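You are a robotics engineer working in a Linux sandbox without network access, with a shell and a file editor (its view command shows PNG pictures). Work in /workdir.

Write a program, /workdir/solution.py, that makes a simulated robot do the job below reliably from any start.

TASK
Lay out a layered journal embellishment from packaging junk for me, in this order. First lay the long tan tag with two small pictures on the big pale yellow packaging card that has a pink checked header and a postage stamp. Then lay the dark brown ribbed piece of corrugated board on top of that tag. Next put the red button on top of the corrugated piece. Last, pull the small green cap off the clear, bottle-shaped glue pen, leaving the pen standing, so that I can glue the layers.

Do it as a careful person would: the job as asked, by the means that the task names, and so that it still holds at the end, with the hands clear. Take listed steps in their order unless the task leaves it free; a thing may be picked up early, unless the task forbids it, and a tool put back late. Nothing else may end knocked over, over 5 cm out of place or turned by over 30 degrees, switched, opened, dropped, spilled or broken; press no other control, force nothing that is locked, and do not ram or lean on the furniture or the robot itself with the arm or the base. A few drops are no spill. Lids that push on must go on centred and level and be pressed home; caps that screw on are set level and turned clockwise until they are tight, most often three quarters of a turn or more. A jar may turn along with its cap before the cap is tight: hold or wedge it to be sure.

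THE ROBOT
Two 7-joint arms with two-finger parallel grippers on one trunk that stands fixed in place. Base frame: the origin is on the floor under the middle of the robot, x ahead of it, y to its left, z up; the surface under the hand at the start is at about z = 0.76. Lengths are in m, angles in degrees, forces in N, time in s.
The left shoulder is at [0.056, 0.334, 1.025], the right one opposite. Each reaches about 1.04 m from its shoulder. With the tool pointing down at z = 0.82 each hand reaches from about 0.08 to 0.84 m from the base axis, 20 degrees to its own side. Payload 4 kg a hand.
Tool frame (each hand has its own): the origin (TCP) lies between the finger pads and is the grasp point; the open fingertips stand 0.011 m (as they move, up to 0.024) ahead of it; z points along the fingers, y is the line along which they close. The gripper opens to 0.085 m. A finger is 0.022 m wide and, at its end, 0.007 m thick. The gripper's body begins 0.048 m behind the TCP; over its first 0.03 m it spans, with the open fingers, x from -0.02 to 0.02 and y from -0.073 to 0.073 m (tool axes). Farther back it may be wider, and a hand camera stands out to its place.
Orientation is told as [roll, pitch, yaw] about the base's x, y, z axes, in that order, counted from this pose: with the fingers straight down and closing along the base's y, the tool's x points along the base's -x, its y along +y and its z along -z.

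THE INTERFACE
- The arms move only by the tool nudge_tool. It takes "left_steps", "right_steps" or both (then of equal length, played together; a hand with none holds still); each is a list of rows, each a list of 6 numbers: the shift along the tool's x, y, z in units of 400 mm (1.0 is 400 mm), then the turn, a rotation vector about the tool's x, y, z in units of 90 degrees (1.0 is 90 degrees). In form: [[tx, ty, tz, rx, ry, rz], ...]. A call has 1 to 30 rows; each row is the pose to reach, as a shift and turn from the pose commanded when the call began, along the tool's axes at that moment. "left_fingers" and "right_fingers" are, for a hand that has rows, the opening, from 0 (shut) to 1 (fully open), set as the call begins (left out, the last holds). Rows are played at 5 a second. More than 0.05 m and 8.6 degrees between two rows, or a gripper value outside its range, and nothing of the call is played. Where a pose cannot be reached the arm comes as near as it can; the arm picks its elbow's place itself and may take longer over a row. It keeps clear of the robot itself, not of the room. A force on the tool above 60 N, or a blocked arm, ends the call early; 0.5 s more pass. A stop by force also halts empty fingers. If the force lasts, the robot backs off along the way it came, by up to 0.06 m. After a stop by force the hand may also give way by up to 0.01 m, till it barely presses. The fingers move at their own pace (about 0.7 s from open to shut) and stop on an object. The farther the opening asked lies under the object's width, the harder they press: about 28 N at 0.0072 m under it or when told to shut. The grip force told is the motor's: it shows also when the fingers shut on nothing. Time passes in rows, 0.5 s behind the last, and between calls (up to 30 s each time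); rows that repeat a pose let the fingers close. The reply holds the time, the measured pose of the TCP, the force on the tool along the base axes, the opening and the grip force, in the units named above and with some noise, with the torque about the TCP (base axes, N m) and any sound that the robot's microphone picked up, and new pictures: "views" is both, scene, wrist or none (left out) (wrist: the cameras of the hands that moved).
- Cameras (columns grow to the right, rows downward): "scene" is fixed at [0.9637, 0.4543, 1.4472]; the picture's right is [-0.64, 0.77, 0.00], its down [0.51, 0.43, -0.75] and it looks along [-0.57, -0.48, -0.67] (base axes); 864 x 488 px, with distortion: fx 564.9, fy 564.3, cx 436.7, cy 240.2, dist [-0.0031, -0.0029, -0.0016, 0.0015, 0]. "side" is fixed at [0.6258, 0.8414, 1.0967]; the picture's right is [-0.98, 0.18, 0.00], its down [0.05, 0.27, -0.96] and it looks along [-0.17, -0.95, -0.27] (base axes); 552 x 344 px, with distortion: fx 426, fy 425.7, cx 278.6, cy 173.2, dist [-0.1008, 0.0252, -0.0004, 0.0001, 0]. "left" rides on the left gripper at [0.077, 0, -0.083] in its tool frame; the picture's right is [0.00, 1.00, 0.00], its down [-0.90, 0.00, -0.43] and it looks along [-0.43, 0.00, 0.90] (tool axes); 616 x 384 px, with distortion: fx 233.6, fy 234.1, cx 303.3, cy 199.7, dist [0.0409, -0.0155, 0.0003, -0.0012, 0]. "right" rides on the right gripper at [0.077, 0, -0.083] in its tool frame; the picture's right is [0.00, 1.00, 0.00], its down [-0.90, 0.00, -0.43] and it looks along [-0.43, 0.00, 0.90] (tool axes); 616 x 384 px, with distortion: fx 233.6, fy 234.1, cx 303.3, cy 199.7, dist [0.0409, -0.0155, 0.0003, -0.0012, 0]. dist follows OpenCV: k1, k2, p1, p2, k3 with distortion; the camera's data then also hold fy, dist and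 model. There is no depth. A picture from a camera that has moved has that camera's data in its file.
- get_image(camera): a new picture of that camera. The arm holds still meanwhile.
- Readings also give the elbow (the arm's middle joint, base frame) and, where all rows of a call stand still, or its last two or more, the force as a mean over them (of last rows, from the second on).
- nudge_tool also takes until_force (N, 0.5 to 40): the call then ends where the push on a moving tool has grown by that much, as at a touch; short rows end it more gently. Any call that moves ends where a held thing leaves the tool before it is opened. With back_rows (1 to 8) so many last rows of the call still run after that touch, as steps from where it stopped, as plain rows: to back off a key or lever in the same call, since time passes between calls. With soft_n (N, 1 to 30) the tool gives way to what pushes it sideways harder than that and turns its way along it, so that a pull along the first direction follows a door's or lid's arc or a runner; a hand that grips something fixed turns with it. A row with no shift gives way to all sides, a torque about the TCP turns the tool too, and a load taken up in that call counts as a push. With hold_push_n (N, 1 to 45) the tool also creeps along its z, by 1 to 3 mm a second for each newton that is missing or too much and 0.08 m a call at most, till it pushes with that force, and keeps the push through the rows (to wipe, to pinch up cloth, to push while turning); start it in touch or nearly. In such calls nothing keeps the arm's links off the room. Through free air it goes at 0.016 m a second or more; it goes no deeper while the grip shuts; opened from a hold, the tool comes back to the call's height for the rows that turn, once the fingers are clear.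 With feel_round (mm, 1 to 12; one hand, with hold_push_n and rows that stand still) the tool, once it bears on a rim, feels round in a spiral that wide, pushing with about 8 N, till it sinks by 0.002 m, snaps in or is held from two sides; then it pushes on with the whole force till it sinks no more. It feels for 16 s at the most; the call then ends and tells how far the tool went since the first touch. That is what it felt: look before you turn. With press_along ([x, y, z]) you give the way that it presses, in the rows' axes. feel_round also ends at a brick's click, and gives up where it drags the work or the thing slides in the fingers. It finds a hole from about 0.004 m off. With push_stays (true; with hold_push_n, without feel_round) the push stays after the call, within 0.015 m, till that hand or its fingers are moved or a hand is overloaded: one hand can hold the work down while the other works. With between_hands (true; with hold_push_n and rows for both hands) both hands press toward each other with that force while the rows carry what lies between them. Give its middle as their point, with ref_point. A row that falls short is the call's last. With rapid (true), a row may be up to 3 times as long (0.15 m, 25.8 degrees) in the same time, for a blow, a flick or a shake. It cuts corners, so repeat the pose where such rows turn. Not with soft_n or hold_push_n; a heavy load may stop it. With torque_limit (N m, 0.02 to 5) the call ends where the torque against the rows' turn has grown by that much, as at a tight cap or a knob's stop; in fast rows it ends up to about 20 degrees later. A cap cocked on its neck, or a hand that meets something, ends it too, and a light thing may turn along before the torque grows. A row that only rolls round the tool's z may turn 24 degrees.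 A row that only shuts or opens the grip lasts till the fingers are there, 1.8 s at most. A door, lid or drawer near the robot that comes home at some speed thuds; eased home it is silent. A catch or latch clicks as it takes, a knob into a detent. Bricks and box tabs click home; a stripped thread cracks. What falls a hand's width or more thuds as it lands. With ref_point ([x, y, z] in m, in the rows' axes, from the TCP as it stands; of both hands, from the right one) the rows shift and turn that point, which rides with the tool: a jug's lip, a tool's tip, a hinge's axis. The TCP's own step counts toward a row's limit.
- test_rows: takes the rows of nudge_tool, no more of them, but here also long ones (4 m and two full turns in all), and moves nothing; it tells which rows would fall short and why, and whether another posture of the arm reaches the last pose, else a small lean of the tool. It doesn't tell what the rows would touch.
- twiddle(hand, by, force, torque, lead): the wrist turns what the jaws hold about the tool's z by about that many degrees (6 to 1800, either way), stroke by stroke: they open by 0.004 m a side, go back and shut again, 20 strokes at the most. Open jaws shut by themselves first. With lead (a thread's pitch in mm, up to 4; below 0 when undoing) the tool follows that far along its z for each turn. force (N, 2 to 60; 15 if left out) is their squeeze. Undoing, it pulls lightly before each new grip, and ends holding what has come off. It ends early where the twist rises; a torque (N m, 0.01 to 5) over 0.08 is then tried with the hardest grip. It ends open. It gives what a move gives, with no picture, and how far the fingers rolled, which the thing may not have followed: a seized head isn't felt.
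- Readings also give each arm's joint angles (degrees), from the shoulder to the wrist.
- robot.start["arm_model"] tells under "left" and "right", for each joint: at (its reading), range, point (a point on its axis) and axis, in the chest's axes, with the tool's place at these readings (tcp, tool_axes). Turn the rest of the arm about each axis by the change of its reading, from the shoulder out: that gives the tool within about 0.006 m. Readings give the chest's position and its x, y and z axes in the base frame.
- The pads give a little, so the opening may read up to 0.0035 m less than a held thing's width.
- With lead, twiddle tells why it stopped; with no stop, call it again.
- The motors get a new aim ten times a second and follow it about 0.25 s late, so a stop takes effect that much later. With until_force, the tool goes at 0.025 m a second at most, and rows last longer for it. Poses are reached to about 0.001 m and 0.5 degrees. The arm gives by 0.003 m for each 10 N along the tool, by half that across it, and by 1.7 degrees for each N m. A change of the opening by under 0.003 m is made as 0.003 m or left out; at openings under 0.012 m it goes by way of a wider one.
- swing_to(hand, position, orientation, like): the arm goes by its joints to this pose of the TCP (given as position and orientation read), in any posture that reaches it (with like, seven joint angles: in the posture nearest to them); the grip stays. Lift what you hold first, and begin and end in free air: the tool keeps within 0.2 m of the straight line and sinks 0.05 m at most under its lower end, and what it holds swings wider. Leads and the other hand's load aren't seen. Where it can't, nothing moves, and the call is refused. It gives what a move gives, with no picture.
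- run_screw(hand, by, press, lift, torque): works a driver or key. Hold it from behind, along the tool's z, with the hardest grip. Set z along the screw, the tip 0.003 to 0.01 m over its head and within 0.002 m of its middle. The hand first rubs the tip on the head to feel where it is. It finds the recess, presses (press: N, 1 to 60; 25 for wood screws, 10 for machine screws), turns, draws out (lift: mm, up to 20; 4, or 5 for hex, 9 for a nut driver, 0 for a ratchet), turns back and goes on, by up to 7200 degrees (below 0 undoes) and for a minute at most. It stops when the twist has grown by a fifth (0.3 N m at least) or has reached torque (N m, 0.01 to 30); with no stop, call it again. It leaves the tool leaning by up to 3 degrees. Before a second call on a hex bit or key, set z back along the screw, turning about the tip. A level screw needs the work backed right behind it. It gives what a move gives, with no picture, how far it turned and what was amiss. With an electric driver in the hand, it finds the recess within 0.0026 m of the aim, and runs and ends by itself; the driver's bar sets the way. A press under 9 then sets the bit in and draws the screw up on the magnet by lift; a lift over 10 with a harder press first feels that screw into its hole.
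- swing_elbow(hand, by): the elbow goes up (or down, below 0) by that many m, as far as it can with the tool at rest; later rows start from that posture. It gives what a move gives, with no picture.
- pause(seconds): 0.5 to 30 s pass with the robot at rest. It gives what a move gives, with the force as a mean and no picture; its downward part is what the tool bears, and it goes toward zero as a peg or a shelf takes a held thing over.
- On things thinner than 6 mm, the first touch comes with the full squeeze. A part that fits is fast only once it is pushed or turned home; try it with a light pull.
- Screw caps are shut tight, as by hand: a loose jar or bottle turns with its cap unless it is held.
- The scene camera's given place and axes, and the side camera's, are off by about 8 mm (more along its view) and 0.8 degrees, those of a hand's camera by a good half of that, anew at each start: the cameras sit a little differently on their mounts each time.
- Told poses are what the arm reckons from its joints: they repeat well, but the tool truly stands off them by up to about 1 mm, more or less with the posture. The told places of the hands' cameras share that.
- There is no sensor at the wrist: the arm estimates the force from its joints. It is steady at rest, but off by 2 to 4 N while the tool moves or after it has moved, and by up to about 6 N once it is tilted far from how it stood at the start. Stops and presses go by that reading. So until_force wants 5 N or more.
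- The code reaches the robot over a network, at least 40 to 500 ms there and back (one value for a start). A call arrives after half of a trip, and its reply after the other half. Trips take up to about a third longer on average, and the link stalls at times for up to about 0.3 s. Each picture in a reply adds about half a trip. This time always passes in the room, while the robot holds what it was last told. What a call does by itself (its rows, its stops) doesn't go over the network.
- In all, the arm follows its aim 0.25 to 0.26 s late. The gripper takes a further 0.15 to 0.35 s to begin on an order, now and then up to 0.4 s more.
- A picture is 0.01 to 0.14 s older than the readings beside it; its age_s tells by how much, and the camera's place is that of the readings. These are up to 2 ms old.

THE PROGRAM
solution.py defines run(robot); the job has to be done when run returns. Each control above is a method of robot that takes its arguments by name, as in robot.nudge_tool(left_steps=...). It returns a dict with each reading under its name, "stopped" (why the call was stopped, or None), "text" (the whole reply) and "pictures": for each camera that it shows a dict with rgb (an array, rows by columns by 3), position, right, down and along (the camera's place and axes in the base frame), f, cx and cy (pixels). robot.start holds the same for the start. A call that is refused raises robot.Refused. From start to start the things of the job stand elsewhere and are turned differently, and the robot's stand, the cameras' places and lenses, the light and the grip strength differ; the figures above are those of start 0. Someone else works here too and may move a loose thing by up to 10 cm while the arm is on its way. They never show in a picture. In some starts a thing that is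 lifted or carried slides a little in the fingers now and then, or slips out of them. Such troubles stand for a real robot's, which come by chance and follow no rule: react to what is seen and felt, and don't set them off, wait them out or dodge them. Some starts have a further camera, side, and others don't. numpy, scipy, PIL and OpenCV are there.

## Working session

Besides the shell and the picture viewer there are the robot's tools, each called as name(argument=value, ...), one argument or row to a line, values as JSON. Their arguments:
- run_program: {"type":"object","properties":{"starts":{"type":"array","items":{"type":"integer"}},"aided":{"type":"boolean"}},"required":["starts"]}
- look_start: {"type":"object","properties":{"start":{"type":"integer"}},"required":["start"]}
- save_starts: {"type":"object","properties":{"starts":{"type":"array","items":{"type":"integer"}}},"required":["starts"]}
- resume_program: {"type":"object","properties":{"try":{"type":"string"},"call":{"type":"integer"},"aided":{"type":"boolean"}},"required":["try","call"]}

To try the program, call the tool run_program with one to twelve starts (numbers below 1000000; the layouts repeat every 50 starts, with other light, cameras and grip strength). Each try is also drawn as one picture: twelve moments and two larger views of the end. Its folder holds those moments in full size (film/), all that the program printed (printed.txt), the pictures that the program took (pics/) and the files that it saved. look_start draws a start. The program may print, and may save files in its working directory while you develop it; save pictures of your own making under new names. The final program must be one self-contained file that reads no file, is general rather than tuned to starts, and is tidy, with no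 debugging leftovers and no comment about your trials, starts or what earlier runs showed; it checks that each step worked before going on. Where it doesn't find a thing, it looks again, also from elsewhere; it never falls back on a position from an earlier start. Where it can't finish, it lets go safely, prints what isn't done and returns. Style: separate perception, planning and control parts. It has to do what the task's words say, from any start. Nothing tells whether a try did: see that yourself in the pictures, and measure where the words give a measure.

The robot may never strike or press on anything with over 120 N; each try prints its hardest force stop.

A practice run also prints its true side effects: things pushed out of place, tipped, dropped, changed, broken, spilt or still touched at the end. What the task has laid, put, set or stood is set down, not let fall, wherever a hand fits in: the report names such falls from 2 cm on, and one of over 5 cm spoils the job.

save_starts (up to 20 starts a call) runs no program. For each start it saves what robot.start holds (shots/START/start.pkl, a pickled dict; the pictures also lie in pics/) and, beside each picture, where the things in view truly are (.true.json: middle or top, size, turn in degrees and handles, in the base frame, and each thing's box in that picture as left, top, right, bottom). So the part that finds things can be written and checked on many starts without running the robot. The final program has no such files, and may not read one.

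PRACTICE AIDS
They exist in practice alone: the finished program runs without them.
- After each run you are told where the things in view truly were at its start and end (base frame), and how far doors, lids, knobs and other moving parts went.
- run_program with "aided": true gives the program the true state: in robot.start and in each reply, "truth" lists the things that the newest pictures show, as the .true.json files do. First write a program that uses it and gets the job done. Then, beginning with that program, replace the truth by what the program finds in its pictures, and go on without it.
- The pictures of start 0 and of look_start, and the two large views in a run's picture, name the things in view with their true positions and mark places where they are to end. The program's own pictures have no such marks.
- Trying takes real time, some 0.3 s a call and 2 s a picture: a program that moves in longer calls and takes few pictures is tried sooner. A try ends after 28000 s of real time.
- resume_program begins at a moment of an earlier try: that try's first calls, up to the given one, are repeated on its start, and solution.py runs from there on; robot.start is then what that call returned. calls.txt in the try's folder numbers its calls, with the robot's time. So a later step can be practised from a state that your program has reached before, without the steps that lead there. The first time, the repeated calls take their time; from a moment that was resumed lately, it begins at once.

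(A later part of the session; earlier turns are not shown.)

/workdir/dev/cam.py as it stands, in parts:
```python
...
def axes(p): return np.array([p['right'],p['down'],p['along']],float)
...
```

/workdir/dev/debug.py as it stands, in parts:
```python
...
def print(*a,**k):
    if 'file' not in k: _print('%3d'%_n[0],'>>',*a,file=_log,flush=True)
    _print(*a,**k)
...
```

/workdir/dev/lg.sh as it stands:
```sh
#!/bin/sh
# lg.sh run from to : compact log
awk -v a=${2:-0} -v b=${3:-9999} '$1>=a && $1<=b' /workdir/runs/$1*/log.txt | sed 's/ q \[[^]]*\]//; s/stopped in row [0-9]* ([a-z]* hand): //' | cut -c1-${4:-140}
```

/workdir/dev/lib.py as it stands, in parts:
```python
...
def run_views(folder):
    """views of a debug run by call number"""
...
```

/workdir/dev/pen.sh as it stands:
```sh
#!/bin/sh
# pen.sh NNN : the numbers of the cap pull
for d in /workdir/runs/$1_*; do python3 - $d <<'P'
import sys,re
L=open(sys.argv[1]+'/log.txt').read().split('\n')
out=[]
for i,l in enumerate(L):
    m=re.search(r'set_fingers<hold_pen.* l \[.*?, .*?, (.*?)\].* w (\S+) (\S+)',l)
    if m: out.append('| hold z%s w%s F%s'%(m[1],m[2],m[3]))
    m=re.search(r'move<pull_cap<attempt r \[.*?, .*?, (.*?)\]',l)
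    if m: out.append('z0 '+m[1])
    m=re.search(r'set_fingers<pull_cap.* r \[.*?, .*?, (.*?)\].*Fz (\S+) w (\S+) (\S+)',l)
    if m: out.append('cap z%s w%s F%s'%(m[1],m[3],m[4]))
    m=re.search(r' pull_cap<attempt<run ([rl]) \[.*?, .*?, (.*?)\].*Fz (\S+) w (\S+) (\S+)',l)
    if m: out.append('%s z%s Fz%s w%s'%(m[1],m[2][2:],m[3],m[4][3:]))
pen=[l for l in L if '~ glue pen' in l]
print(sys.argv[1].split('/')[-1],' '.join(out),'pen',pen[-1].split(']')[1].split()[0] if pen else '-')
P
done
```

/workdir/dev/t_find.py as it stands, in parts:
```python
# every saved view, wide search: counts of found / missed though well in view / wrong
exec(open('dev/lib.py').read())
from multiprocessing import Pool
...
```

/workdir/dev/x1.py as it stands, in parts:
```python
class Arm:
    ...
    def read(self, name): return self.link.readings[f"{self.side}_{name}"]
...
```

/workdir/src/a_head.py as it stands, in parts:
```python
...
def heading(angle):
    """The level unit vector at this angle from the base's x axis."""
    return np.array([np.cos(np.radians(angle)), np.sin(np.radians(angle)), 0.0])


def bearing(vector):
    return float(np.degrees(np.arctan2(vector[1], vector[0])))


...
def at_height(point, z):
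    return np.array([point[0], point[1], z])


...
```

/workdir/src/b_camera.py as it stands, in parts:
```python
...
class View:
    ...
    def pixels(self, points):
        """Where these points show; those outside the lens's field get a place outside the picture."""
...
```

run_program(
  starts=[69,65,7,53,22,19,61,115],
  aided=true,
)

```text
start 69: the program ran to its end; ended at 383 s after 186 calls; force stops 0; side effects: none; picture: runs/038_start69/film.png
truly, at the start (base frame, m): finished kraft tag middle [0.532, -0.283, 0.761], turned 75.0 degrees; cream hang card with a checked header middle [0.777, 0.145, 0.762], turned -85.0 degrees; piece of inked corrugated board middle [0.433, 0.27, 0.761], turned 6.0 degrees; red button middle [0.442, 0.012, 0.761], turned -82.0 degrees; glue pen middle [0.836, 0.032, 0.818], turned -116.0 degrees; blue button middle [0.565, 0.27, 0.761], turned -90.0 degrees; barcode flap of the game carton middle [0.739, 0.352, 0.772], turned to -0.0 degrees (shut -5.0, open 150.0); blue side tab of the game carton middle [0.767, 0.269, 0.772], turned to -0.0 degrees (shut -5.0, open 150.0); plain white card middle [0.803, 0.157, 0.76], turned -97.0 degrees; cap of the glue pen middle [0.835, 0.031, 0.871], turned -116.0 degrees; long white offcut middle [0.774, 0.436, 0.76], turned -89.0 degrees; strip of white gauze middle [0.695, -0.28, 0.761], its own corners [[0.673, -0.21, 0.761], [0.681, -0.355, 0.76], [0.717, -0.353, 0.76], [0.707, -0.207, 0.762]], 96% lying open; windmill postage stamp middle [0.853, 0.177, 0.763], turned -86.0 degrees
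truly, at the end (base frame, m): finished kraft tag middle [0.764, 0.151, 0.763], turned -173.0 degrees; cream hang card with a checked header middle [0.778, 0.146, 0.762], turned -85.0 degrees; piece of inked corrugated board middle [0.77, 0.146, 0.764], turned 110.0 degrees; red button middle [0.768, 0.151, 0.767], turned -73.0 degrees; glue pen middle [0.836, 0.034, 0.818], turned -89.0 degrees; blue button middle [0.565, 0.27, 0.761], turned -90.0 degrees; short white slip of paper middle [0.65, -0.45, 0.76], its own corners [[0.641, -0.439, 0.76], [0.657, -0.461, 0.76], [0.662, -0.458, 0.76], [0.662, -0.458, 0.76]], 100% lying open; strip of white gauze middle [0.695, -0.28, 0.761], its own corners [[0.673, -0.21, 0.761], [0.681, -0.355, 0.76], [0.717, -0.353, 0.76], [0.707, -0.207, 0.762]], 96% lying open; barcode flap of the game carton middle [0.739, 0.352, 0.771], turned to -0.5 degrees (shut -5.0, open 150.0); long white offcut middle [0.774, 0.436, 0.76], turned -89.0 degrees; blank manila tag middle [0.76, 0.55, 0.76], turned -84.0 degrees
truly, parts that move: barcode flap of the game carton turns from -5 (shut) to 150 (open) degrees: -0 at the start, -0.5 to -0 on the way, -0.5 at the end; blue side tab of the game carton turns from -5 (shut) to 150 (open) degrees: -0 at the start, -0.2 to -0 on the way, -0.2 at the end; punch lever turns from 0 (shut) to 22 (open) degrees: -0 at the start, -0 to -0 on the way, -0 at the end; staple magazine turns from 0 (shut) to 4 (open) degrees: -0 at the start, -0 to -0 on the way, -0 at the end; stapler arm turns from 0 (shut) to 7 (open) degrees: -0 at the start, -0 to -0 on the way, -0 at the end
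Done: looking over the table.
Done: laying the tag on the card.
Done: laying the corrugated piece on the tag.
Trouble: the left hand fell short: stopped in row 7 (left hand): the held thing left the tool; the commanded pose is now the measured one.
Done: putting the red button on the piece.
Done: pulling the cap off the glue pen.
Done: setting the cap down.
Done: checking the layers and clearing the hands.

start 65: the program ran to its end; ended at 391 s after 179 calls; force stops 0; side effects: none; picture: runs/038_start65/film.png
truly, at the start (base frame, m): finished kraft tag middle [0.527, -0.122, 0.761], turned -127.0 degrees; cream hang card with a checked header middle [0.777, 0.095, 0.762], turned -85.0 degrees; piece of inked corrugated board middle [0.499, 0.102, 0.761], turned 125.0 degrees; red button middle [0.643, -0.022, 0.761], turned 133.0 degrees; glue pen middle [0.836, -0.018, 0.818], turned -116.0 degrees; blue button middle [0.565, 0.22, 0.761], turned -90.0 degrees
truly, at the end (base frame, m): finished kraft tag middle [0.759, 0.096, 0.762], turned -175.0 degrees; cream hang card with a checked header middle [0.777, 0.095, 0.762], turned -85.0 degrees; piece of inked corrugated board middle [0.761, 0.089, 0.764], turned 109.0 degrees; red button middle [0.763, 0.096, 0.767], turned 171.0 degrees; glue pen middle [0.838, -0.019, 0.818], turned -115.0 degrees; short white slip of paper middle [0.65, -0.5, 0.76], its own corners [[0.641, -0.489, 0.76], [0.657, -0.511, 0.76], [0.662, -0.508, 0.76], [0.662, -0.508, 0.76]], 100% lying open; blue button middle [0.565, 0.22, 0.761], turned -90.0 degrees; barcode flap of the game carton middle [0.739, 0.302, 0.771], turned to -0.4 degrees (shut -5.0, open 150.0); blank manila tag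 middle [0.76, 0.5, 0.76], turned -84.0 degrees; long white offcut middle [0.774, 0.386, 0.76], turned -89.0 degrees
truly, parts that move: barcode flap of the game carton turns from -5 (shut) to 150 (open) degrees: -0 at the start, -0.4 to -0 on the way, -0.4 at the end; staple magazine turns from 0 (shut) to 4 (open) degrees: -0 at the start, -0 to -0 on the way, -0 at the end; stapler arm turns from 0 (shut) to 7 (open) degrees: -0 at the start, -0 to -0 on the way, -0 at the end; punch lever turns from 0 (shut) to 22 (open) degrees: -0 at the start, -0 to -0 on the way, -0 at the end; blue side tab of the game carton turns from -5 (shut) to 150 (open) degrees: -0 at the start, -0.2 to -0 on the way, -0.2 at the end
Done: looking over the table.
Done: laying the tag on the card.
Done: laying the corrugated piece on the tag.
Done: putting the red button on the piece.
Done: pulling the cap off the glue pen.
Done: setting the cap down.
Done: checking the layers and clearing the hands.

start 7: the program ran to its end; ended at 379 s after 187 calls; force stops 0; side effects: glue pen was pushed out of place; glue pen was dropped, not set down; picture: runs/038_start7/film.png
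truly, at the start (base frame, m): finished kraft tag middle [0.532, -0.2, 0.761], turned 56.0 degrees; cream hang card with a checked header middle [0.777, 0.145, 0.762], turned -85.0 degrees; piece of inked corrugated board middle [0.558, -0.068, 0.761], turned -62.0 degrees; red button middle [0.611, 0.058, 0.761], turned 123.0 degrees; glue pen middle [0.836, 0.032, 0.818], turned -116.0 degrees; blue button middle [0.565, 0.27, 0.761], turned -90.0 degrees; strip of white gauze middle [0.695, -0.28, 0.761], its own corners [[0.673, -0.21, 0.761], [0.681, -0.355, 0.76], [0.717, -0.353, 0.76], [0.707, -0.207, 0.762]], 96% lying open; blue side tab of the game carton middle [0.767, 0.269, 0.772], turned to -0.0 degrees (shut -5.0, open 150.0); barcode flap of the game carton middle [0.739, 0.352, 0.772], turned to -0.0 degrees (shut -5.0, open 150.0); cap of the glue pen middle [0.835, 0.031, 0.871], turned -116.0 degrees; plain white card middle [0.803, 0.157, 0.76], turned -97.0 degrees; short white slip of paper middle [0.65, -0.45, 0.76], its own corners [[0.641, -0.439, 0.76], [0.657, -0.461, 0.76], [0.662, -0.458, 0.76], [0.662, -0.458, 0.76]], 100% lying open; stapler arm middle [0.78, -0.028, 0.774], turned to -0.0 degrees (shut 0.0, open 7.0); windmill postage stamp middle [0.853, 0.177, 0.763], turned -86.0 degrees; staple magazine middle [0.777, -0.05, 0.774], turned to -0.0 degrees (shut 0.0, open 4.0); strip of peeled liner middle [0.8, -0.18, 0.76], turned -90.0 degrees
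truly, at the end (base frame, m): finished kraft tag middle [0.755, 0.153, 0.764], turned -170.0 degrees; cream hang card with a checked header middle [0.777, 0.145, 0.762], turned -85.0 degrees; piece of inked corrugated board middle [0.76, 0.159, 0.765], turned -67.0 degrees; red button middle [0.76, 0.155, 0.768], turned 160.0 degrees; glue pen middle [0.432, 0.168, 0.817], turned -90.0 degrees; cap of the glue pen middle [0.432, 0.168, 0.87], turned -102.0 degrees; blue button middle [0.565, 0.27, 0.761], turned -90.0 degrees; short white slip of paper middle [0.65, -0.45, 0.76], its own corners [[0.641, -0.439, 0.76], [0.657, -0.461, 0.76], [0.662, -0.458, 0.76], [0.662, -0.458, 0.76]], 100% lying open; strip of white gauze middle [0.695, -0.28, 0.761], its own corners [[0.673, -0.21, 0.761], [0.681, -0.355, 0.76], [0.717, -0.353, 0.76], [0.707, -0.207, 0.762]], 96% lying open; barcode flap of the game carton middle [0.739, 0.352, 0.771], turned to -0.4 degrees (shut -5.0, open 150.0); long white offcut middle [0.774, 0.436, 0.76], turned -89.0 degrees; blank manila tag middle [0.76, 0.55, 0.76], turned -84.0 degrees
truly, parts that move: blue side tab of the game carton turns from -5 (shut) to 150 (open) degrees: -0 at the start, -0.2 to -0 on the way, -0.2 at the end; barcode flap of the game carton turns from -5 (shut) to 150 (open) degrees: -0 at the start, -0.4 to -0 on the way, -0.4 at the end; stapler arm turns from 0 (shut) to 7 (open) degrees: -0 at the start, -0 to -0 on the way, -0 at the end; staple magazine turns from 0 (shut) to 4 (open) degrees: -0 at the start, -0 to -0 on the way, -0 at the end; punch lever turns from 0 (shut) to 22 (open) degrees: -0 at the start, -0 to -0 on the way, -0 at the end
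Done: looking over the table.
Done: laying the tag on the card.
Done: laying the corrugated piece on the tag.
Done: putting the red button on the piece.
Done: pulling the cap off the glue pen.
Trouble: the right hand fell short: stopped in row 4 (right hand): the held thing left the tool; the commanded pose is now the measured one.
The glue pen may not be standing as it did.
Done: setting the cap down.
Done: checking the layers and clearing the hands.

start 53: the program ran to its end; ended at 489 s after 239 calls; force stops 0; side effects: none; picture: runs/038_start53/film.png
truly, at the start (base frame, m): finished kraft tag middle [0.513, -0.299, 0.761], turned -117.0 degrees; cream hang card with a checked header middle [0.727, 0.145, 0.762], turned -85.0 degrees; piece of inked corrugated board middle [0.58, 0.306, 0.761], turned -89.0 degrees; red button middle [0.595, 0.051, 0.761], turned -5.0 degrees; glue pen middle [0.786, 0.032, 0.818], turned -116.0 degrees; blue button middle [0.515, 0.27, 0.761], turned -90.0 degrees; barcode flap of the game carton middle [0.689, 0.352, 0.772], turned to -0.0 degrees (shut -5.0, open 150.0); blue side tab of the game carton middle [0.717, 0.269, 0.772], turned to -0.0 degrees (shut -5.0, open 150.0); long white offcut middle [0.724, 0.436, 0.76], turned -89.0 degrees; plain white card middle [0.753, 0.157, 0.76], turned -97.0 degrees; strip of white gauze middle [0.645, -0.28, 0.761], its own corners [[0.623, -0.21, 0.761], [0.631, -0.355, 0.76], [0.667, -0.353, 0.76], [0.657, -0.206, 0.762]], 96% lying open; rose-gold stapler middle [0.729, -0.061, 0.774], turned 13.0 degrees; staple magazine middle [0.727, -0.05, 0.774], turned to -0.0 degrees (shut 0.0, open 4.0); cap of the glue pen middle [0.785, 0.031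, 0.871], turned -116.0 degrees; stapler arm middle [0.73, -0.028, 0.774], turned to -0.0 degrees (shut 0.0, open 7.0); windmill postage stamp middle [0.803, 0.177, 0.763], turned -86.0 degrees
truly, at the end (base frame, m): finished kraft tag middle [0.717, 0.143, 0.763], turned 8.0 degrees; cream hang card with a checked header middle [0.728, 0.145, 0.762], turned -85.0 degrees; piece of inked corrugated board middle [0.712, 0.146, 0.764], turned -70.0 degrees; red button middle [0.709, 0.14, 0.767], turned 30.0 degrees; glue pen middle [0.786, 0.032, 0.818], turned -116.0 degrees; short white slip of paper middle [0.6, -0.45, 0.76], its own corners [[0.591, -0.439, 0.76], [0.607, -0.461, 0.76], [0.612, -0.458, 0.76], [0.612, -0.458, 0.76]], 100% lying open; blue button middle [0.515, 0.27, 0.761], turned -90.0 degrees; strip of white gauze middle [0.645, -0.28, 0.761], its own corners [[0.623, -0.21, 0.761], [0.631, -0.355, 0.76], [0.667, -0.353, 0.76], [0.657, -0.206, 0.762]], 96% lying open; barcode flap of the game carton middle [0.689, 0.352, 0.771], turned to -0.6 degrees (shut -5.0, open 150.0); long white offcut middle [0.724, 0.436, 0.76], turned -89.0 degrees; blank manila tag middle [0.71, 0.55, 0.76], turned -84.0 degrees; blue side tab of the game carton middle [0.717, 0.269, 0.771], turned to -0.3 degrees (shut -5.0, open 150.0)
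truly, parts that move: barcode flap of the game carton turns from -5 (shut) to 150 (open) degrees: -0 at the start, -0.6 to -0 on the way, -0.6 at the end; blue side tab of the game carton turns from -5 (shut) to 150 (open) degrees: -0 at the start, -0.3 to -0 on the way, -0.3 at the end; staple magazine turns from 0 (shut) to 4 (open) degrees: -0 at the start, -0 to -0 on the way, -0 at the end; stapler arm turns from 0 (shut) to 7 (open) degrees: -0 at the start, -0 to -0 on the way, -0 at the end; punch lever turns from 0 (shut) to 22 (open) degrees: -0 at the start, -0 to -0 on the way, -0 at the end
Done: looking over the table.
Trouble: the right hand fell short: stopped in row 17 (right hand): the held thing left the tool; the commanded pose is now the measured one.
Done: laying the tag on the card.
Trouble: the left hand fell short: stopped in row 7 (left hand): the held thing left the tool; the commanded pose is now the measured one.
Done: laying the corrugated piece on the tag.
Done: putting the red button on the piece.
Done: pulling the cap off the glue pen.
Trouble: the right hand fell short: stopped in row 10 (right hand): the held thing left the tool; the commanded pose is now the measured one.
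Done: setting the cap down.
Done: checking the layers and clearing the hands.

start 22: the program ran to its end; ended at 480 s after 209 calls; force stops 0; side effects: none; picture: runs/038_start22/film.png
truly, at the start (base frame, m): finished kraft tag middle [0.508, -0.226, 0.761], turned 180.0 degrees; cream hang card with a checked header middle [0.777, 0.145, 0.762], turned -85.0 degrees; piece of inked corrugated board middle [0.52, 0.032, 0.761], turned 142.0 degrees; red button middle [0.581, 0.126, 0.761], turned 23.0 degrees; glue pen middle [0.836, 0.032, 0.818], turned -116.0 degrees; blue button middle [0.565, 0.27, 0.761], turned -90.0 degrees; strip of white gauze middle [0.695, -0.28, 0.761], its own corners [[0.673, -0.21, 0.761], [0.681, -0.355, 0.76], [0.717, -0.353, 0.76], [0.707, -0.207, 0.762]], 96% lying open; short white slip of paper middle [0.65, -0.45, 0.76], its own corners [[0.641, -0.439, 0.76], [0.657, -0.461, 0.76], [0.662, -0.458, 0.76], [0.662, -0.458, 0.76]], 100% lying open; strip of peeled liner middle [0.8, -0.18, 0.76], turned -90.0 degrees; rose-gold stapler middle [0.779, -0.061, 0.774], turned 13.0 degrees
truly, at the end (base frame, m): finished kraft tag middle [0.767, 0.141, 0.763], turned 8.0 degrees; cream hang card with a checked header middle [0.777, 0.145, 0.762], turned -85.0 degrees; piece of inked corrugated board middle [0.76, 0.135, 0.764], turned 111.0 degrees; red button middle [0.761, 0.142, 0.767], turned 53.0 degrees; glue pen middle [0.835, 0.031, 0.818], turned -112.0 degrees; blue button middle [0.565, 0.27, 0.761], turned -90.0 degrees; short white slip of paper middle [0.65, -0.45, 0.76], its own corners [[0.641, -0.439, 0.76], [0.657, -0.461, 0.76], [0.662, -0.458, 0.76], [0.662, -0.458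, 0.76]], 100% lying open; barcode flap of the game carton middle [0.739, 0.352, 0.771], turned to -0.6 degrees (shut -5.0, open 150.0); long white offcut middle [0.774, 0.436, 0.76], turned -89.0 degrees; blank manila tag middle [0.76, 0.55, 0.76], turned -84.0 degrees
truly, parts that move: barcode flap of the game carton turns from -5 (shut) to 150 (open) degrees: -0 at the start, -0.6 to -0 on the way, -0.6 at the end; punch lever turns from 0 (shut) to 22 (open) degrees: -0 at the start, -0 to -0 on the way, -0 at the end; staple magazine turns from 0 (shut) to 4 (open) degrees: -0 at the start, -0 to -0 on the way, -0 at the end; stapler arm turns from 0 (shut) to 7 (open) degrees: -0 at the start, -0 to -0 on the way, -0 at the end; blue side tab of the game carton turns from -5 (shut) to 150 (open) degrees: -0 at the start, -0.3 to -0 on the way, -0.3 at the end
Done: looking over the table.
Trouble: the tag is no longer where it was.
Done: laying the tag on the card.
Trouble: the fingers did not get hold of the corrugated piece.
Done: laying the corrugated piece on the tag.
Done: putting the red button on the piece.
Done: pulling the cap off the glue pen.
Done: setting the cap down.
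Done: checking the layers and clearing the hands.

start 19: the program ran to its end; ended at 368 s after 173 calls; force stops 0; side effects: none; picture: runs/038_start19/film.png
truly, at the start (base frame, m): finished kraft tag middle [0.532, -0.283, 0.761], turned 75.0 degrees; cream hang card with a checked header middle [0.777, 0.145, 0.762], turned -85.0 degrees; piece of inked corrugated board middle [0.433, 0.27, 0.761], turned 6.0 degrees; red button middle [0.442, 0.012, 0.761], turned -82.0 degrees; glue pen middle [0.836, 0.032, 0.818], turned -116.0 degrees; strip of white gauze middle [0.695, -0.28, 0.761], its own corners [[0.673, -0.21, 0.761], [0.681, -0.355, 0.76], [0.717, -0.353, 0.76], [0.707, -0.207, 0.762]], 96% lying open; rose-gold stapler middle [0.779, -0.061, 0.774], turned 13.0 degrees; staple magazine middle [0.777, -0.05, 0.774], turned to -0.0 degrees (shut 0.0, open 4.0); stapler arm middle [0.78, -0.028, 0.774], turned to -0.0 degrees (shut 0.0, open 7.0); strip of peeled liner middle [0.8, -0.18, 0.76], turned -90.0 degrees; blue button middle [0.565, 0.27, 0.761], turned -90.0 degrees; cap of the glue pen middle [0.835, 0.031, 0.871], turned -116.0 degrees; short white slip of paper middle [0.65, -0.45, 0.76], its own corners [[0.641, -0.439, 0.76], [0.657, -0.461, 0.76], [0.662, -0.458, 0.76], [0.662, -0.458, 0.76]], 100% lying open; brown kraft card middle [0.81, -0.039, 0.76], turned -56.0 degrees; pale yellow card middle [0.872, -0.128, 0.76], turned -96.0 degrees
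truly, at the end (base frame, m): finished kraft tag middle [0.786, 0.15, 0.763], turned 166.0 degrees; cream hang card with a checked header middle [0.802, 0.157, 0.762], turned -98.0 degrees; piece of inked corrugated board middle [0.787, 0.15, 0.764], turned 93.0 degrees; red button middle [0.79, 0.155, 0.767], turned -52.0 degrees; glue pen middle [0.841, 0.032, 0.818], turned -114.0 degrees; blue button middle [0.565, 0.27, 0.761], turned -90.0 degrees; short white slip of paper middle [0.65, -0.45, 0.76], its own corners [[0.641, -0.439, 0.76], [0.657, -0.461, 0.76], [0.662, -0.458, 0.76], [0.662, -0.458, 0.76]], 100% lying open; strip of white gauze middle [0.695, -0.28, 0.761], its own corners [[0.673, -0.21, 0.761], [0.681, -0.355, 0.76], [0.717, -0.353, 0.76], [0.707, -0.207, 0.762]], 96% lying open; barcode flap of the game carton middle [0.739, 0.352, 0.771], turned to -0.5 degrees (shut -5.0, open 150.0); long white offcut middle [0.774, 0.436, 0.76], turned -89.0 degrees; blank manila tag middle [0.76, 0.55, 0.76], turned -84.0 degrees
truly, parts that move: staple magazine turns from 0 (shut) to 4 (open) degrees: -0 at the start, -0 to -0 on the way, -0 at the end; stapler arm turns from 0 (shut) to 7 (open) degrees: -0 at the start, -0 to -0 on the way, -0 at the end; barcode flap of the game carton turns from -5 (shut) to 150 (open) degrees: -0 at the start, -0.5 to -0 on the way, -0.5 at the end; punch lever turns from 0 (shut) to 22 (open) degrees: -0 at the start, -0 to -0 on the way, -0 at the end; blue side tab of the game carton turns from -5 (shut) to 150 (open) degrees: -0 at the start, -0.2 to -0 on the way, -0.2 at the end
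Done: looking over the table.
Done: laying the tag on the card.
Done: laying the corrugated piece on the tag.
Done: putting the red button on the piece.
Done: pulling the cap off the glue pen.
Done: setting the cap down.
Done: checking the layers and clearing the hands.

start 61: the program ran to its end; ended at 337 s after 164 calls; force stops 0; side effects: none; picture: runs/038_start61/film.png
truly, at the start (base frame, m): finished kraft tag middle [0.49, -0.142, 0.761], turned -45.0 degrees; cream hang card with a checked header middle [0.677, 0.145, 0.762], turned -85.0 degrees; piece of inked corrugated board middle [0.402, 0.162, 0.761], turned -133.0 degrees; red button middle [0.42, 0.255, 0.761], turned 147.0 degrees; glue pen middle [0.736, 0.032, 0.818], turned -116.0 degrees; blue button middle [0.465, 0.27, 0.761], turned -90.0 degrees; strip of white gauze middle [0.595, -0.28, 0.761], its own corners [[0.573, -0.21, 0.761], [0.581, -0.355, 0.76], [0.617, -0.353, 0.76], [0.607, -0.206, 0.762]], 96% lying open; barcode flap of the game carton middle [0.639, 0.352, 0.772], turned to -0.0 degrees (shut -5.0, open 150.0); blue side tab of the game carton middle [0.667, 0.269, 0.772], turned to -0.0 degrees (shut -5.0, open 150.0); strip of peeled liner middle [0.7, -0.18, 0.76], turned -90.0 degrees; rose-gold stapler middle [0.679, -0.061, 0.774], turned 13.0 degrees; staple magazine middle [0.677, -0.05, 0.774], turned to -0.0 degrees (shut 0.0, open 4.0); stapler arm middle [0.68, -0.028, 0.774], turned to -0.0 degrees (shut 0.0, open 7.0); cap of the glue pen middle [0.735, 0.031, 0.871], turned -116.0 degrees; short white slip of paper middle [0.55, -0.45, 0.76], its own corners [[0.541, -0.439, 0.76], [0.557, -0.461, 0.76], [0.562, -0.458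, 0.76], [0.562, -0.458, 0.76]], 100% lying open; brown kraft card middle [0.71, -0.039, 0.76], turned -56.0 degrees
truly, at the end (base frame, m): finished kraft tag middle [0.666, 0.144, 0.763], turned 7.0 degrees; cream hang card with a checked header middle [0.678, 0.145, 0.762], turned -85.0 degrees; piece of inked corrugated board middle [0.661, 0.149, 0.764], turned -70.0 degrees; red button middle [0.658, 0.142, 0.767], turned 156.0 degrees; glue pen middle [0.736, 0.031, 0.818], turned -116.0 degrees; short white slip of paper middle [0.55, -0.45, 0.76], its own corners [[0.541, -0.439, 0.76], [0.557, -0.461, 0.76], [0.562, -0.458, 0.76], [0.562, -0.458, 0.76]], 100% lying open; blue button middle [0.465, 0.27, 0.761], turned -90.0 degrees; barcode flap of the game carton middle [0.639, 0.352, 0.771], turned to -0.6 degrees (shut -5.0, open 150.0); strip of white gauze middle [0.595, -0.28, 0.761], its own corners [[0.573, -0.21, 0.761], [0.581, -0.355, 0.76], [0.617, -0.353, 0.76], [0.607, -0.206, 0.762]], 96% lying open; long white offcut middle [0.674, 0.436, 0.76], turned -89.0 degrees; blank manila tag middle [0.66, 0.55, 0.76], turned -84.0 degrees; blue side tab of the game carton middle [0.667, 0.269, 0.771], turned to -0.3 degrees (shut -5.0, open 150.0); punch lever middle [0.755, -0.37, 0.81], turned to -0.0 degrees (shut 0.0, open 22.0); one-hole punch middle [0.74, -0.37, 0.78], turned -90.0 degrees
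truly, parts that move: barcode flap of the game carton turns from -5 (shut) to 150 (open) degrees: -0 at the start, -0.6 to -0 on the way, -0.6 at the end; blue side tab of the game carton turns from -5 (shut) to 150 (open) degrees: -0 at the start, -0.3 to -0 on the way, -0.3 at the end; staple magazine turns from 0 (shut) to 4 (open) degrees: -0 at the start, -0 to -0 on the way, -0 at the end; stapler arm turns from 0 (shut) to 7 (open) degrees: -0 at the start, -0 to -0 on the way, -0 at the end; punch lever turns from 0 (shut) to 22 (open) degrees: -0 at the start, -0 to -0 on the way, -0 at the end
Done: looking over the table.
Done: laying the tag on the card.
Done: laying the corrugated piece on the tag.
Done: putting the red button on the piece.
Done: pulling the cap off the glue pen.
Done: setting the cap down.
Done: checking the layers and clearing the hands.

start 115: the program ran to its end; ended at 360 s after 169 calls; force stops 0; side effects: none; picture: runs/038_start115/film.png
truly, at the start (base frame, m): finished kraft tag middle [0.527, -0.122, 0.761], turned -127.0 degrees; cream hang card with a checked header middle [0.777, 0.095, 0.762], turned -85.0 degrees; piece of inked corrugated board middle [0.499, 0.102, 0.761], turned 125.0 degrees; red button middle [0.643, -0.022, 0.761], turned 133.0 degrees; glue pen middle [0.836, -0.018, 0.818], turned -116.0 degrees; blue button middle [0.565, 0.22, 0.761], turned -90.0 degrees; blue side tab of the game carton middle [0.767, 0.219, 0.772], turned to -0.0 degrees (shut -5.0, open 150.0); barcode flap of the game carton middle [0.739, 0.302, 0.772], turned to -0.0 degrees (shut -5.0, open 150.0); strip of white gauze middle [0.695, -0.33, 0.761], its own corners [[0.673, -0.26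, 0.761], [0.681, -0.405, 0.76], [0.717, -0.403, 0.76], [0.707, -0.257, 0.762]], 96% lying open; plain white card middle [0.803, 0.107, 0.76], turned -97.0 degrees; rose-gold stapler middle [0.779, -0.111, 0.774], turned 13.0 degrees; staple magazine middle [0.777, -0.1, 0.774], turned to -0.0 degrees (shut 0.0, open 4.0); stapler arm middle [0.78, -0.078, 0.774], turned to -0.0 degrees (shut 0.0, open 7.0); cap of the glue pen middle [0.835, -0.019, 0.871], turned -116.0 degrees; strip of peeled liner middle [0.8, -0.23, 0.76], turned -90.0 degrees; long white offcut middle [0.774, 0.386, 0.76], turned -89.0 degrees
truly, at the end (base frame, m): finished kraft tag middle [0.769, 0.099, 0.763], turned -4.0 degrees; cream hang card with a checked header middle [0.777, 0.096, 0.762], turned -85.0 degrees; piece of inked corrugated board middle [0.766, 0.093, 0.764], turned 100.0 degrees; red button middle [0.767, 0.097, 0.767], turned 162.0 degrees; glue pen middle [0.836, -0.019, 0.818], turned -116.0 degrees; short white slip of paper middle [0.65, -0.5, 0.76], its own corners [[0.641, -0.489, 0.76], [0.657, -0.511, 0.76], [0.662, -0.508, 0.76], [0.662, -0.508, 0.76]], 100% lying open; blue button middle [0.565, 0.22, 0.761], turned -90.0 degrees; strip of white gauze middle [0.695, -0.33, 0.761], its own corners [[0.673, -0.26, 0.761], [0.681, -0.405, 0.76], [0.717, -0.403, 0.76], [0.707, -0.257, 0.762]], 96% lying open; barcode flap of the game carton middle [0.739, 0.302, 0.771], turned to -0.6 degrees (shut -5.0, open 150.0); blank manila tag middle [0.76, 0.5, 0.76], turned -84.0 degrees; long white offcut middle [0.774, 0.386, 0.76], turned -89.0 degrees
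truly, parts that move: blue side tab of the game carton turns from -5 (shut) to 150 (open) degrees: -0 at the start, -0.3 to -0 on the way, -0.3 at the end; barcode flap of the game carton turns from -5 (shut) to 150 (open) degrees: -0 at the start, -0.6 to -0 on the way, -0.6 at the end; staple magazine turns from 0 (shut) to 4 (open) degrees: -0 at the start, -0 to -0 on the way, -0 at the end; stapler arm turns from 0 (shut) to 7 (open) degrees: -0 at the start, -0 to -0 on the way, -0 at the end; punch lever turns from 0 (shut) to 22 (open) degrees: -0 at the start, -0 to -0 on the way, -0 at the end
Done: looking over the table.
Done: laying the tag on the card.
Done: laying the corrugated piece on the tag.
Done: putting the red button on the piece.
Done: pulling the cap off the glue pen.
Done: setting the cap down.
Done: checking the layers and clearing the hands.
```

```bash
cd /workdir; dev/pen.sh 038; for d in runs/038_start7 runs/038_start19; do echo == $d; n=$(grep -n "set_fingers<hold_pen" $d/log.txt | head -1 | cut -d: -f1); tail -n +$n $d/log.txt | sed 's/ q \[[^]]*\]//; s/stopped in row [0-9]* ([a-z]* hand): //' | cut -c1-130 | head -32; done
```

```text
038_start115 | hold z0.8235 w0.0337 F32.5 z0 0.8864 cap z0.8866 w0.0128 F27.7 l z8248 Fz-4.4 w337 r z9204 Fz-0.5 w124 l z8236 Fz-1.2 w337 pen -
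038_start19 | hold z0.8242 w0.0341 F20.7 z0 0.886 cap z0.8863 w0.0128 F16.5 l z8257 Fz-0.8 w341 r z9221 Fz0.8 w097 l z8241 Fz1.6 w337 pen -114.0
038_start22 | hold z0.824 w0.0336 F20.2 z0 0.8858 cap z0.8867 w0.0123 F27.1 l z8246 Fz-1.7 w336 r z9218 Fz-0.3 w123 l z8244 Fz2.6 w333 pen -112.0
038_start53 | hold z0.8241 w0.0336 F36.3 z0 0.8848 cap z0.8865 w0.0128 F28.4 l z8255 Fz-2.0 w336 r z9209 Fz-0.5 w125 l z8244 Fz1.3 w336 pen -116.0
038_start61 | hold z0.824 w0.0335 F23.5 z0 0.8858 cap z0.8869 w0.0127 F30.8 l z8251 Fz-3.6 w335 r z9215 Fz1.1 w124 l z8244 Fz0.9 w335 pen -116.0
038_start65 | hold z0.8238 w0.0337 F21.4 z0 0.8862 cap z0.8865 w0.0129 F15.6 l z8251 Fz-2.5 w337 r z9218 Fz0.2 w125 l z8245 Fz-0.4 w337 pen -115.0
038_start69 | hold z0.8244 w0.0335 F18.6 z0 0.8861 cap z0.887 w0.0127 F18.7 l z8245 Fz-5.2 w335 r z9225 Fz-0.3 w096 l z8244 Fz-1.2 w312 pen -89.0
038_start7 | hold z0.8241 w0.0335 F21.8 z0 0.8869 cap z0.8864 w0.013 F16.8 l z8258 Fz-2.2 w335 r z9199 Fz-2.7 w119 l z8226 Fz1.7 w266 pen -90.0
== runs/038_start7
139 t291 set_fingers<hold_pen<pull_cap l [0.8324, 0.0357, 0.8241] [-1, 70, 120] Fz 1.1 w 0.0335 21.8 
141    find cap [0.8345, 0.0297, 0.8713] err [-0.5, 0.7, 0.3]
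142 t294 move<pull_cap<attempt r [0.8298, 0.0229, 0.8869] [0, 45, -125] Fz 1.6 w 0.0403 0.0 
143 t295 set_fingers<pull_cap<attempt r [0.8298, 0.0228, 0.8864] [0, 45, -125] Fz 1.8 w 0.013 16.8 
144 t296 pull_cap<attempt<run l [0.8323, 0.0357, 0.8258] [0, 70, 120] Fz -2.2 w 0.0335 22.3 
145 t298 pull_cap<attempt<run r [0.8288, 0.0225, 0.9199] [0, 45, -125] Fz -2.7 w 0.0119 14.5 
145       ~ glue pen [0.836, 0.029, 0.85] -99.0 3 [0.793, 0.908]
145       ~ cap of the glu [0.833, 0.029, 0.903] -103.0 3 [0.893, 0.913]
146 t301 pull_cap<attempt<run l [0.8322, 0.0359, 0.8226] [-1, 70, 120] Fz 1.7 w 0.0266 0.8 the held thing left the tool; the comma
147 >> Done: pulling the cap off the glue pen.
148 t302 move<lower_cap<put_cap_down r [0.7535, 0.0183, 0.9096] [0, 45, -125] Fz 0.2 w 0.0043 0.0 the held thing left the tool; th
148       ~ glue pen [0.829, 0.04, 0.844] -77.0 24 [0.783, 0.905]
148       ~ cap of the glu [0.817, 0.058, 0.892] -89.0 24 [0.88, 0.905]
148 >> Trouble: the right hand fell short: the held thing left the tool; the commanded pose is now the measured one.
149 t305 withdraw<attempt<run r [0.7335, -0.0106, 0.9597] [0, 45, -125] Fz 0.4 w 0.0043 0.1 
150 t307 park<withdraw<attempt r [0.4995, -0.0108, 0.9697] [0, 45, -125] Fz 0.1 w 0.0043 0.0 
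151 t311 swing<park<withdraw r [0.3998, -0.4401, 1.0] [0, 0, -120] Fz 0.0 w 0.0043 0.1 
152 t312 set_fingers<release_pen<withdraw l [0.8322, 0.0355, 0.8222] [-1, 70, 119] Fz -0.2 w 0.0623 0.0 
152       ~ glue pen [0.827, 0.043, 0.814] -73.0 35 [0.755, 0.872]
152       ~ cap of the glu [0.811, 0.068, 0.857] -87.0 35 [0.844, 0.869]
153 t314 move<release_pen<withdraw l [0.8131, 0.0674, 0.8368] [-1, 70, 119] Fz -0.5 w 0.0623 0.1 
153       ~ glue pen [0.807, 0.075, 0.816] -71.0 29 [0.756, 0.876]
153       ~ cap of the glu [0.793, 0.096, 0.862] -84.0 29 [0.85, 0.875]
154 t315 move<release_pen<withdraw l [0.8056, 0.0846, 0.8443] [0, 70, 120] Fz -0.3 w 0.0623 0.2 
154       ~ glue pen [0.793, 0.1, 0.818] -69.0 17 [0.758, 0.879]
154       ~ cap of the glu [0.784, 0.114, 0.869] -82.0 17 [0.857, 0.88]
154       ~ aged tan card [0.838, 0.038, 0.761] -134.0 0 [0.76, 0.761]
154       ~ plum-headed st [0.874, 0.183, 0.777] -132.0 1 [0.76, 0.794]
155    likeness 0.07355491071939468
155 >> The glue pen may not be standing as it did.
156 t318 withdraw<attempt<run l [0.7821, 0.1256, 0.8762] [0, 70, 120] Fz -0.7 w 0.0623 0.1 
156       ~ finished kraft [0.755, 0.153, 0.764] -170.0 1 [0.762, 0.766]
== runs/038_start19
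142 t318 set_fingers<hold_pen<pull_cap l [0.8375, 0.0353, 0.8242] [-1, 70, 119] Fz 1.0 w 0.0341 20.7 
144    find cap [0.8386, 0.0301, 0.8713] err [-0.4, -0.9, 0.3]
145 t321 move<pull_cap<attempt r [0.8333, 0.0232, 0.886] [0, 45, -125] Fz 0.7 w 0.04 0.0 
146 t323 set_fingers<pull_cap<attempt r [0.8335, 0.0227, 0.8863] [0, 45, -125] Fz 1.1 w 0.0128 16.5 
147 t324 pull_cap<attempt<run l [0.8379, 0.0351, 0.8257] [-1, 70, 119] Fz -0.8 w 0.0341 20.3 
148 t326 pull_cap<attempt<run r [0.8336, 0.0236, 0.9221] [0, 45, -125] Fz 0.8 w 0.0097 10.7 
148       ~ glue pen [0.84, 0.033, 0.822] -115.0 2 [0.765, 0.88]
148       ~ cap of the glu [0.84, 0.033, 0.898] -113.0 3 [0.888, 0.908]
149 t327 pull_cap<attempt<run l [0.8373, 0.0343, 0.8241] [-1, 70, 119] Fz 1.6 w 0.0337 18.7 
149       ~ glue pen [0.839, 0.031, 0.82] -115.0 2 [0.762, 0.877]
150 >> Done: pulling the cap off the glue pen.
151 t330 move<lower_cap<put_cap_down r [0.634, 0.0231, 0.8149] [0, 45, -125] Fz -1.0 w 0.0097 10.1 
151       ~ cap of the glu [0.641, 0.033, 0.791] -113.0 3 [0.781, 0.801]
152 t332 touch_down<lower_cap<put_cap_down r [0.635, 0.0225, 0.7934] [0, 45, -125] Fz 2.5 w 0.0097 11.2 
152       ~ cap of the glu [0.642, 0.032, 0.769] -113.0 3 [0.76, 0.779]
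153 t334 touch_down<lower_cap<put_cap_down r [0.6341, 0.0228, 0.7932] [0, 45, -125] Fz 2.9 w 0.0097 9.9 the force on the tool chan
154 t335 touch_down<lower_cap<put_cap_down r [0.6351, 0.0228, 0.7932] [0, 45, -125] Fz 1.5 w 0.0097 11.0 the force on the tool cha
155 t336 set_fingers<lower_cap<put_cap_down r [0.635, 0.0231, 0.7931] [0, 45, -125] Fz 0.4 w 0.0304 0.0 
156 t339 move<lower_cap<put_cap_down r [0.618, -0.0004, 0.852] [0, 45, -125] Fz -0.9 w 0.0304 0.1 
157 t340 set_fingers<release_pen<put_cap_down l [0.8373, 0.0343, 0.8242] [-1, 70, 119] Fz 1.4 w 0.062 0.0 
157       ~ glue pen [0.841, 0.032, 0.818] -114.0 1 [0.761, 0.875]
158 t342 move<release_pen<put_cap_down l [0.8179, 0.067, 0.8385] [-1, 70, 119] Fz 1.1 w 0.062 0.0 
159 t343 move<release_pen<put_cap_down l [0.8085, 0.0863, 0.8449] [1, 70, 121] Fz 0.8 w 0.062 0.0 
160    likeness 0.9239732027053833
161 t345 park<free_arm<look_over r [0.5004, -0.0009, 0.97] [0, 45, -125] Fz -0.9 w 0.0304 0.1 
162 t349 swing<park<free_arm r [0.3995, -0.4396, 1.0001] [0, 0, -120] Fz -0.4 w 0.0304 0.0 
163 t353 move<travel<look_over l [0.6012, 0.0509, 0.918] [0, 0, 152] Fz 0.2 w 0.0851 0.0 
164    find cap 0.03 [0.64, 0.032, 0.76] 0 err [-1.7, 0.2] 0.0
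165 t355 move<travel<look_over l [0.6013, 0.0517, 0.9166] [0, 0, 153] Fz -0.1 w 0.0851 0.1 
166    find cap 0.03 [0.64, 0.032, 0.76] 0 err [-1.6, 0.1] 0.0
166 >> Done: setting the cap down.
167 t358 move<travel<look_over l [0.7439, 0.1707, 0.9154] [0, 3, 167] Fz -0.6 w 0.0851 0.1 
```

```bash
cd /workdir; python3 - <<'E'
exec(open('dev/lib.py').read())
V=run_views('runs/038_start61')
ims=[]
c=np.array([0.7355,0.0315,0.0])
cand=[]
for n,v in V.items():
    d=at_height(c,0.82)-v.position; p=v.pixels(at_height(c,0.82))
    if 40<p[0]<576 and 30<p[1]<354 and d@v.axes[:,2]>0: cand.append((np.degrees(np.arctan2(-d[2],np.hypot(*d[:2]))),np.linalg.norm(d),n,v.side,bearing(d)))
print([tuple(np.round(x,2) if not isinstance(x,str) else x for x in k) for k in sorted(cand)[:10]])
best=sorted(cand,key=lambda k:k[1]/np.cos(np.radians(k[0])))[:5]
for k in best:
    v=V[k[2]]
    across=heading(k[4]-90)*np.linspace(-0.03,0.03,240)[:,None]
    pts=np.linspace(at_height(c,0.89),at_height(c,0.75),560)[:,None]+across
    im=cv2.remap(v.rgb[...,::-1].copy(),v.pixels(pts).astype(np.float32),None,cv2.INTER_CUBIC)
    for z in np.arange(0.76,0.89,0.01):
        r=int((0.89-z)/0.14*560); cv2.line(im,(0,r),(14,r),(0,0,255)); cv2.putText(im,'%.2f'%z,(16,r+4),0,0.35,(0,0,255))
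    cv2.putText(im,'%d el%.0f b%.0f'%(k[2],k[0],k[4]),(60,14),0,0.45,(255,0,0))
    ims.append(im)
cv2.imwrite('/tmp/pen.png',np.hstack(ims))
E
grep -n "~ cream\|~ glue" runs/038_start19/log.txt | head
```

```text
[(np.float64(47.75), np.float64(0.18), np.int64(128), 'left', np.float64(-58.63)), (np.float64(47.99), np.float64(0.18), np.int64(151), 'left', np.float64(-58.44)), (np.float64(51.56), np.float64(0.29), np.int64(63), 'left', np.float64(-83.75)), (np.float64(51.58), np.float64(0.29), np.int64(65), 'left', np.float64(-83.72)), (np.float64(52.68), np.float64(0.35), np.int64(122), 'left', np.float64(31.45)), (np.float64(60.35), np.float64(0.13), np.int64(142), 'left', np.float64(-58.35)), (np.float64(60.38), np.float64(0.13), np.int64(132), 'left', np.float64(-58.2)), (np.float64(60.39), np.float64(0.13), np.int64(135), 'left', np.float64(-58.13)), (np.float64(65.13), np.float64(0.31), np.int64(26), 'left', np.float64(46.64)), (np.float64(69.23), np.float64(0.28), np.int64(22), 'left', np.float64(-95.55))]
71: 64       ~ cream hang car [0.797, 0.154, 0.762] -96.0 1 [0.76, 0.764]
72: 64       ~ glue pen [0.839, 0.033, 0.818] -120.0 1 [0.761, 0.875]
78: 65       ~ cream hang car [0.8, 0.155, 0.762] -97.0 1 [0.76, 0.764]
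183:148       ~ glue pen [0.84, 0.033, 0.822] -115.0 2 [0.765, 0.88]
186:149       ~ glue pen [0.839, 0.031, 0.82] -115.0 2 [0.762, 0.877]
197:157       ~ glue pen [0.841, 0.032, 0.818] -114.0 1 [0.761, 0.875]
```

View /tmp/pen.png

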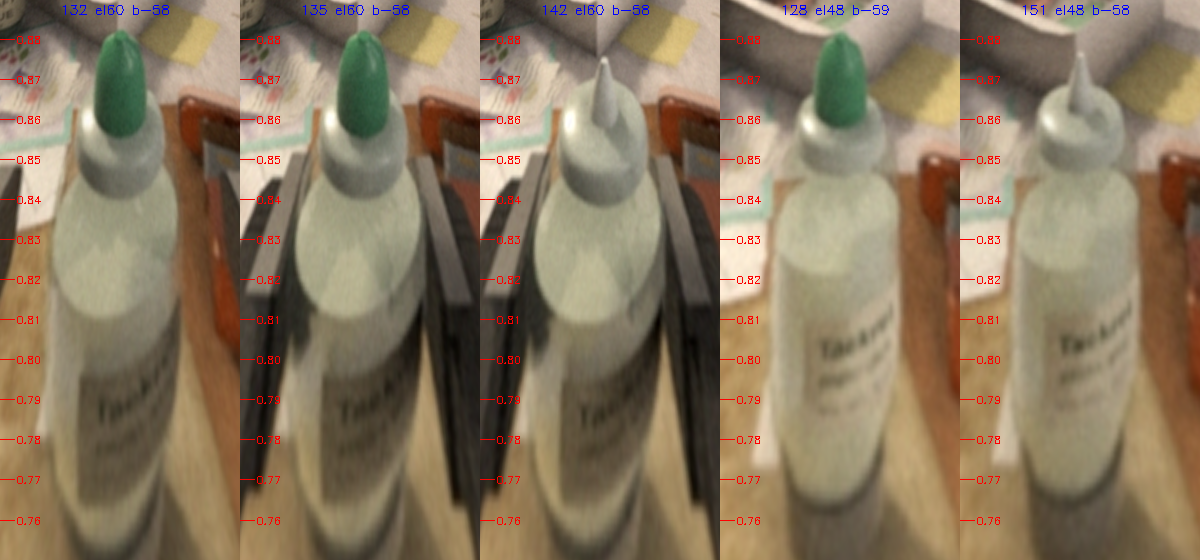

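```bash
cd /workdir; dev/lg.sh 038_start19 50 78 150
```

```text
 50 t136 move<push_tag<bring_tag_to_edge r [0.4598, -0.2764, 0.8065] [0, 0, -141] Fz -0.9 w 0.0664 0.0 
 51 t139 move<travel<look_over r [0.3852, -0.3069, 0.9173] [0, 0, -175] Fz -0.1 w 0.0851 0.0 
 52    find tag 0.03 [0.428, -0.307, 0.76] 129 err [-1.2, 2.0] 0.1
 53 t141 park<grip_tag<lay_tag r [0.3848, -0.3068, 0.9709] [0, 0, -175] Fz -0.3 w 0.0851 0.0 
 54 t146 swing<park<grip_tag r [0.4003, -0.4399, 1.0002] [0, 0, -120] Fz -0.4 w 0.0851 0.0 
 55 t151 swing<grip_tag<lay_tag r [0.3297, -0.1699, 0.9297] [-70, 0, 45] Fz -1.6 w 0.0851 0.1 
 56 t153 move<grip_tag<lay_tag r [0.3712, -0.2058, 0.763] [-70, 0, 39] Fz -1.3 w 0.0317 0.0 
 57 t155 move<grip_tag<lay_tag r [0.3716, -0.2559, 0.7626] [-70, 0, 39] Fz -1.0 w 0.0317 0.0 
 58 t157 set_fingers<grip_tag<lay_tag r [0.3715, -0.2558, 0.7625] [-70, 0, 39] Fz -1.3 w 0.0156 0.0 
 59 t160 grip_tag<lay_tag<attempt r [0.3773, -0.2621, 0.8107] [-70, 0, 38] Fz -2.7 w 0.0156 0.0 
 59       ~ finished kraft [0.431, -0.309, 0.784] 129.0 17 [0.76, 0.807]
 60 t161 set_fingers<grip_tag<lay_tag r [0.3773, -0.2619, 0.8107] [-70, 0, 38] Fz -2.4 w 0.0029 16.4 
 60       ~ finished kraft [0.431, -0.31, 0.787] 129.0 19 [0.76, 0.814]
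 61 t163 move<rise<grip_tag r [0.3772, -0.2622, 0.8268] [-70, 0, 38] Fz -4.3 w 0.0029 15.7 
 61       ~ finished kraft [0.431, -0.31, 0.801] 129.0 21 [0.773, 0.83]
 62 t166 move<travel<carry_tag l [0.7241, 0.2156, 0.9569] [0, 1, -180] Fz 0.7 w 0.0851 0.1 
 63    find card 0.12 [0.771, 0.147, 0.76] 5 err [3.2, 1.3] 0.4
 64 t172 move<carry_tag<lay_tag r [0.5252, 0.0951, 0.8299] [-70, 0, 93] Fz -1.1 w 0.002 15.3 
 64       ~ finished kraft [0.617, 0.096, 0.792] 175.0 23 [0.76, 0.824]
 64       ~ cream hang car [0.797, 0.154, 0.762] -96.0 1 [0.76, 0.764]
 64       ~ glue pen [0.839, 0.033, 0.818] -120.0 1 [0.761, 0.875]
 64       ~ cap of the glu [0.839, 0.032, 0.871] -120.0 1 [0.862, 0.881]
 64       ~ windmill posta [0.877, 0.17, 0.764] -97.0 1 [0.763, 0.764]
 64       ~ aged tan card [0.843, 0.036, 0.761] -138.0 1 [0.76, 0.763]
 65 t173 move<carry_tag<lay_tag r [0.5328, 0.1123, 0.8281] [-70, 0, 95] Fz -0.4 w 0.002 14.9 
 65       ~ finished kraft [0.624, 0.118, 0.791] 178.0 22 [0.761, 0.822]
 65       ~ cream hang car [0.8, 0.155, 0.762] -97.0 1 [0.76, 0.764]
 65       ~ windmill posta [0.881, 0.169, 0.764] -99.0 1 [0.763, 0.764]
 66    find card 0.12 [0.793, 0.158, 0.76] -7 err [2.1, 1.3] -0.4
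 66    find tag 0.04 [0.635, 0.12, 0.827] 179 err [-9.0, -0.7] 0.1
 66    slide [ 28.8 -11.2   0. ]
 67 t176 move<carry_tag<lay_tag r [0.6922, 0.1658, 0.8281] [-70, 0, 82] Fz -1.8 w 0.002 14.8 
 67       ~ finished kraft [0.784, 0.15, 0.792] 165.0 22 [0.762, 0.822]
 67       ~ windmill posta [0.883, 0.169, 0.762] -99.0 0 [0.762, 0.762]
 68 t178 move<put_tag<lay_tag r [0.6931, 0.167, 0.8139] [-70, 0, 82] Fz 0.3 w 0.002 15.3 
 68       ~ finished kraft [0.787, 0.151, 0.785] 165.0 15 [0.762, 0.808]
 69 t179 set_fingers<put_tag<lay_tag r [0.693, 0.1672, 0.8142] [-70, 0, 82] Fz 0.4 w 0.02 0.2 
 69       ~ finished kraft [0.786, 0.151, 0.781] 165.0 13 [0.762, 0.8]
 70 t182 put_tag<lay_tag<attempt r [0.6933, 0.1664, 0.7938] [-50, 0, 83] Fz -0.8 w 0.02 0.0 
 70       ~ finished kraft [0.786, 0.15, 0.763] 166.0 0 [0.762, 0.765]
 71 t186 move<put_tag<lay_tag r [0.6585, 0.1711, 0.7943] [-50, 0, 83] Fz -2.5 w 0.02 0.0 
 72 t187 move<put_tag<lay_tag r [0.6086, 0.1775, 0.8733] [-50, 0, 83] Fz -0.3 w 0.02 0.0 
 73 t189 park<free_arm<look_over r [0.5013, 0.1785, 0.9707] [-50, 0, 83] Fz -1.6 w 0.02 0.1 
 74 t194 swing<park<free_arm r [0.3999, -0.44, 1.0] [0, 0, -120] Fz 0.0 w 0.02 0.1 
 75 t195 move<travel<look_over l [0.7388, 0.1705, 0.9149] [0, 3, 166] Fz -0.2 w 0.0851 0.0 
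 76    find tag 0.03 [0.789, 0.151, 0.762] 166 err [-0.4, 0.1] -0.3
 77    find card 0.05 [0.793, 0.159, 0.76] -9 err [0.7, 0.7] -0.7
 77 >> Done: laying the tag on the card.
 78 t200 move<travel<look_over l [0.3954, 0.2731, 0.9182] [0, 0, 170] Fz -1.0 w 0.0851 0.1 
```

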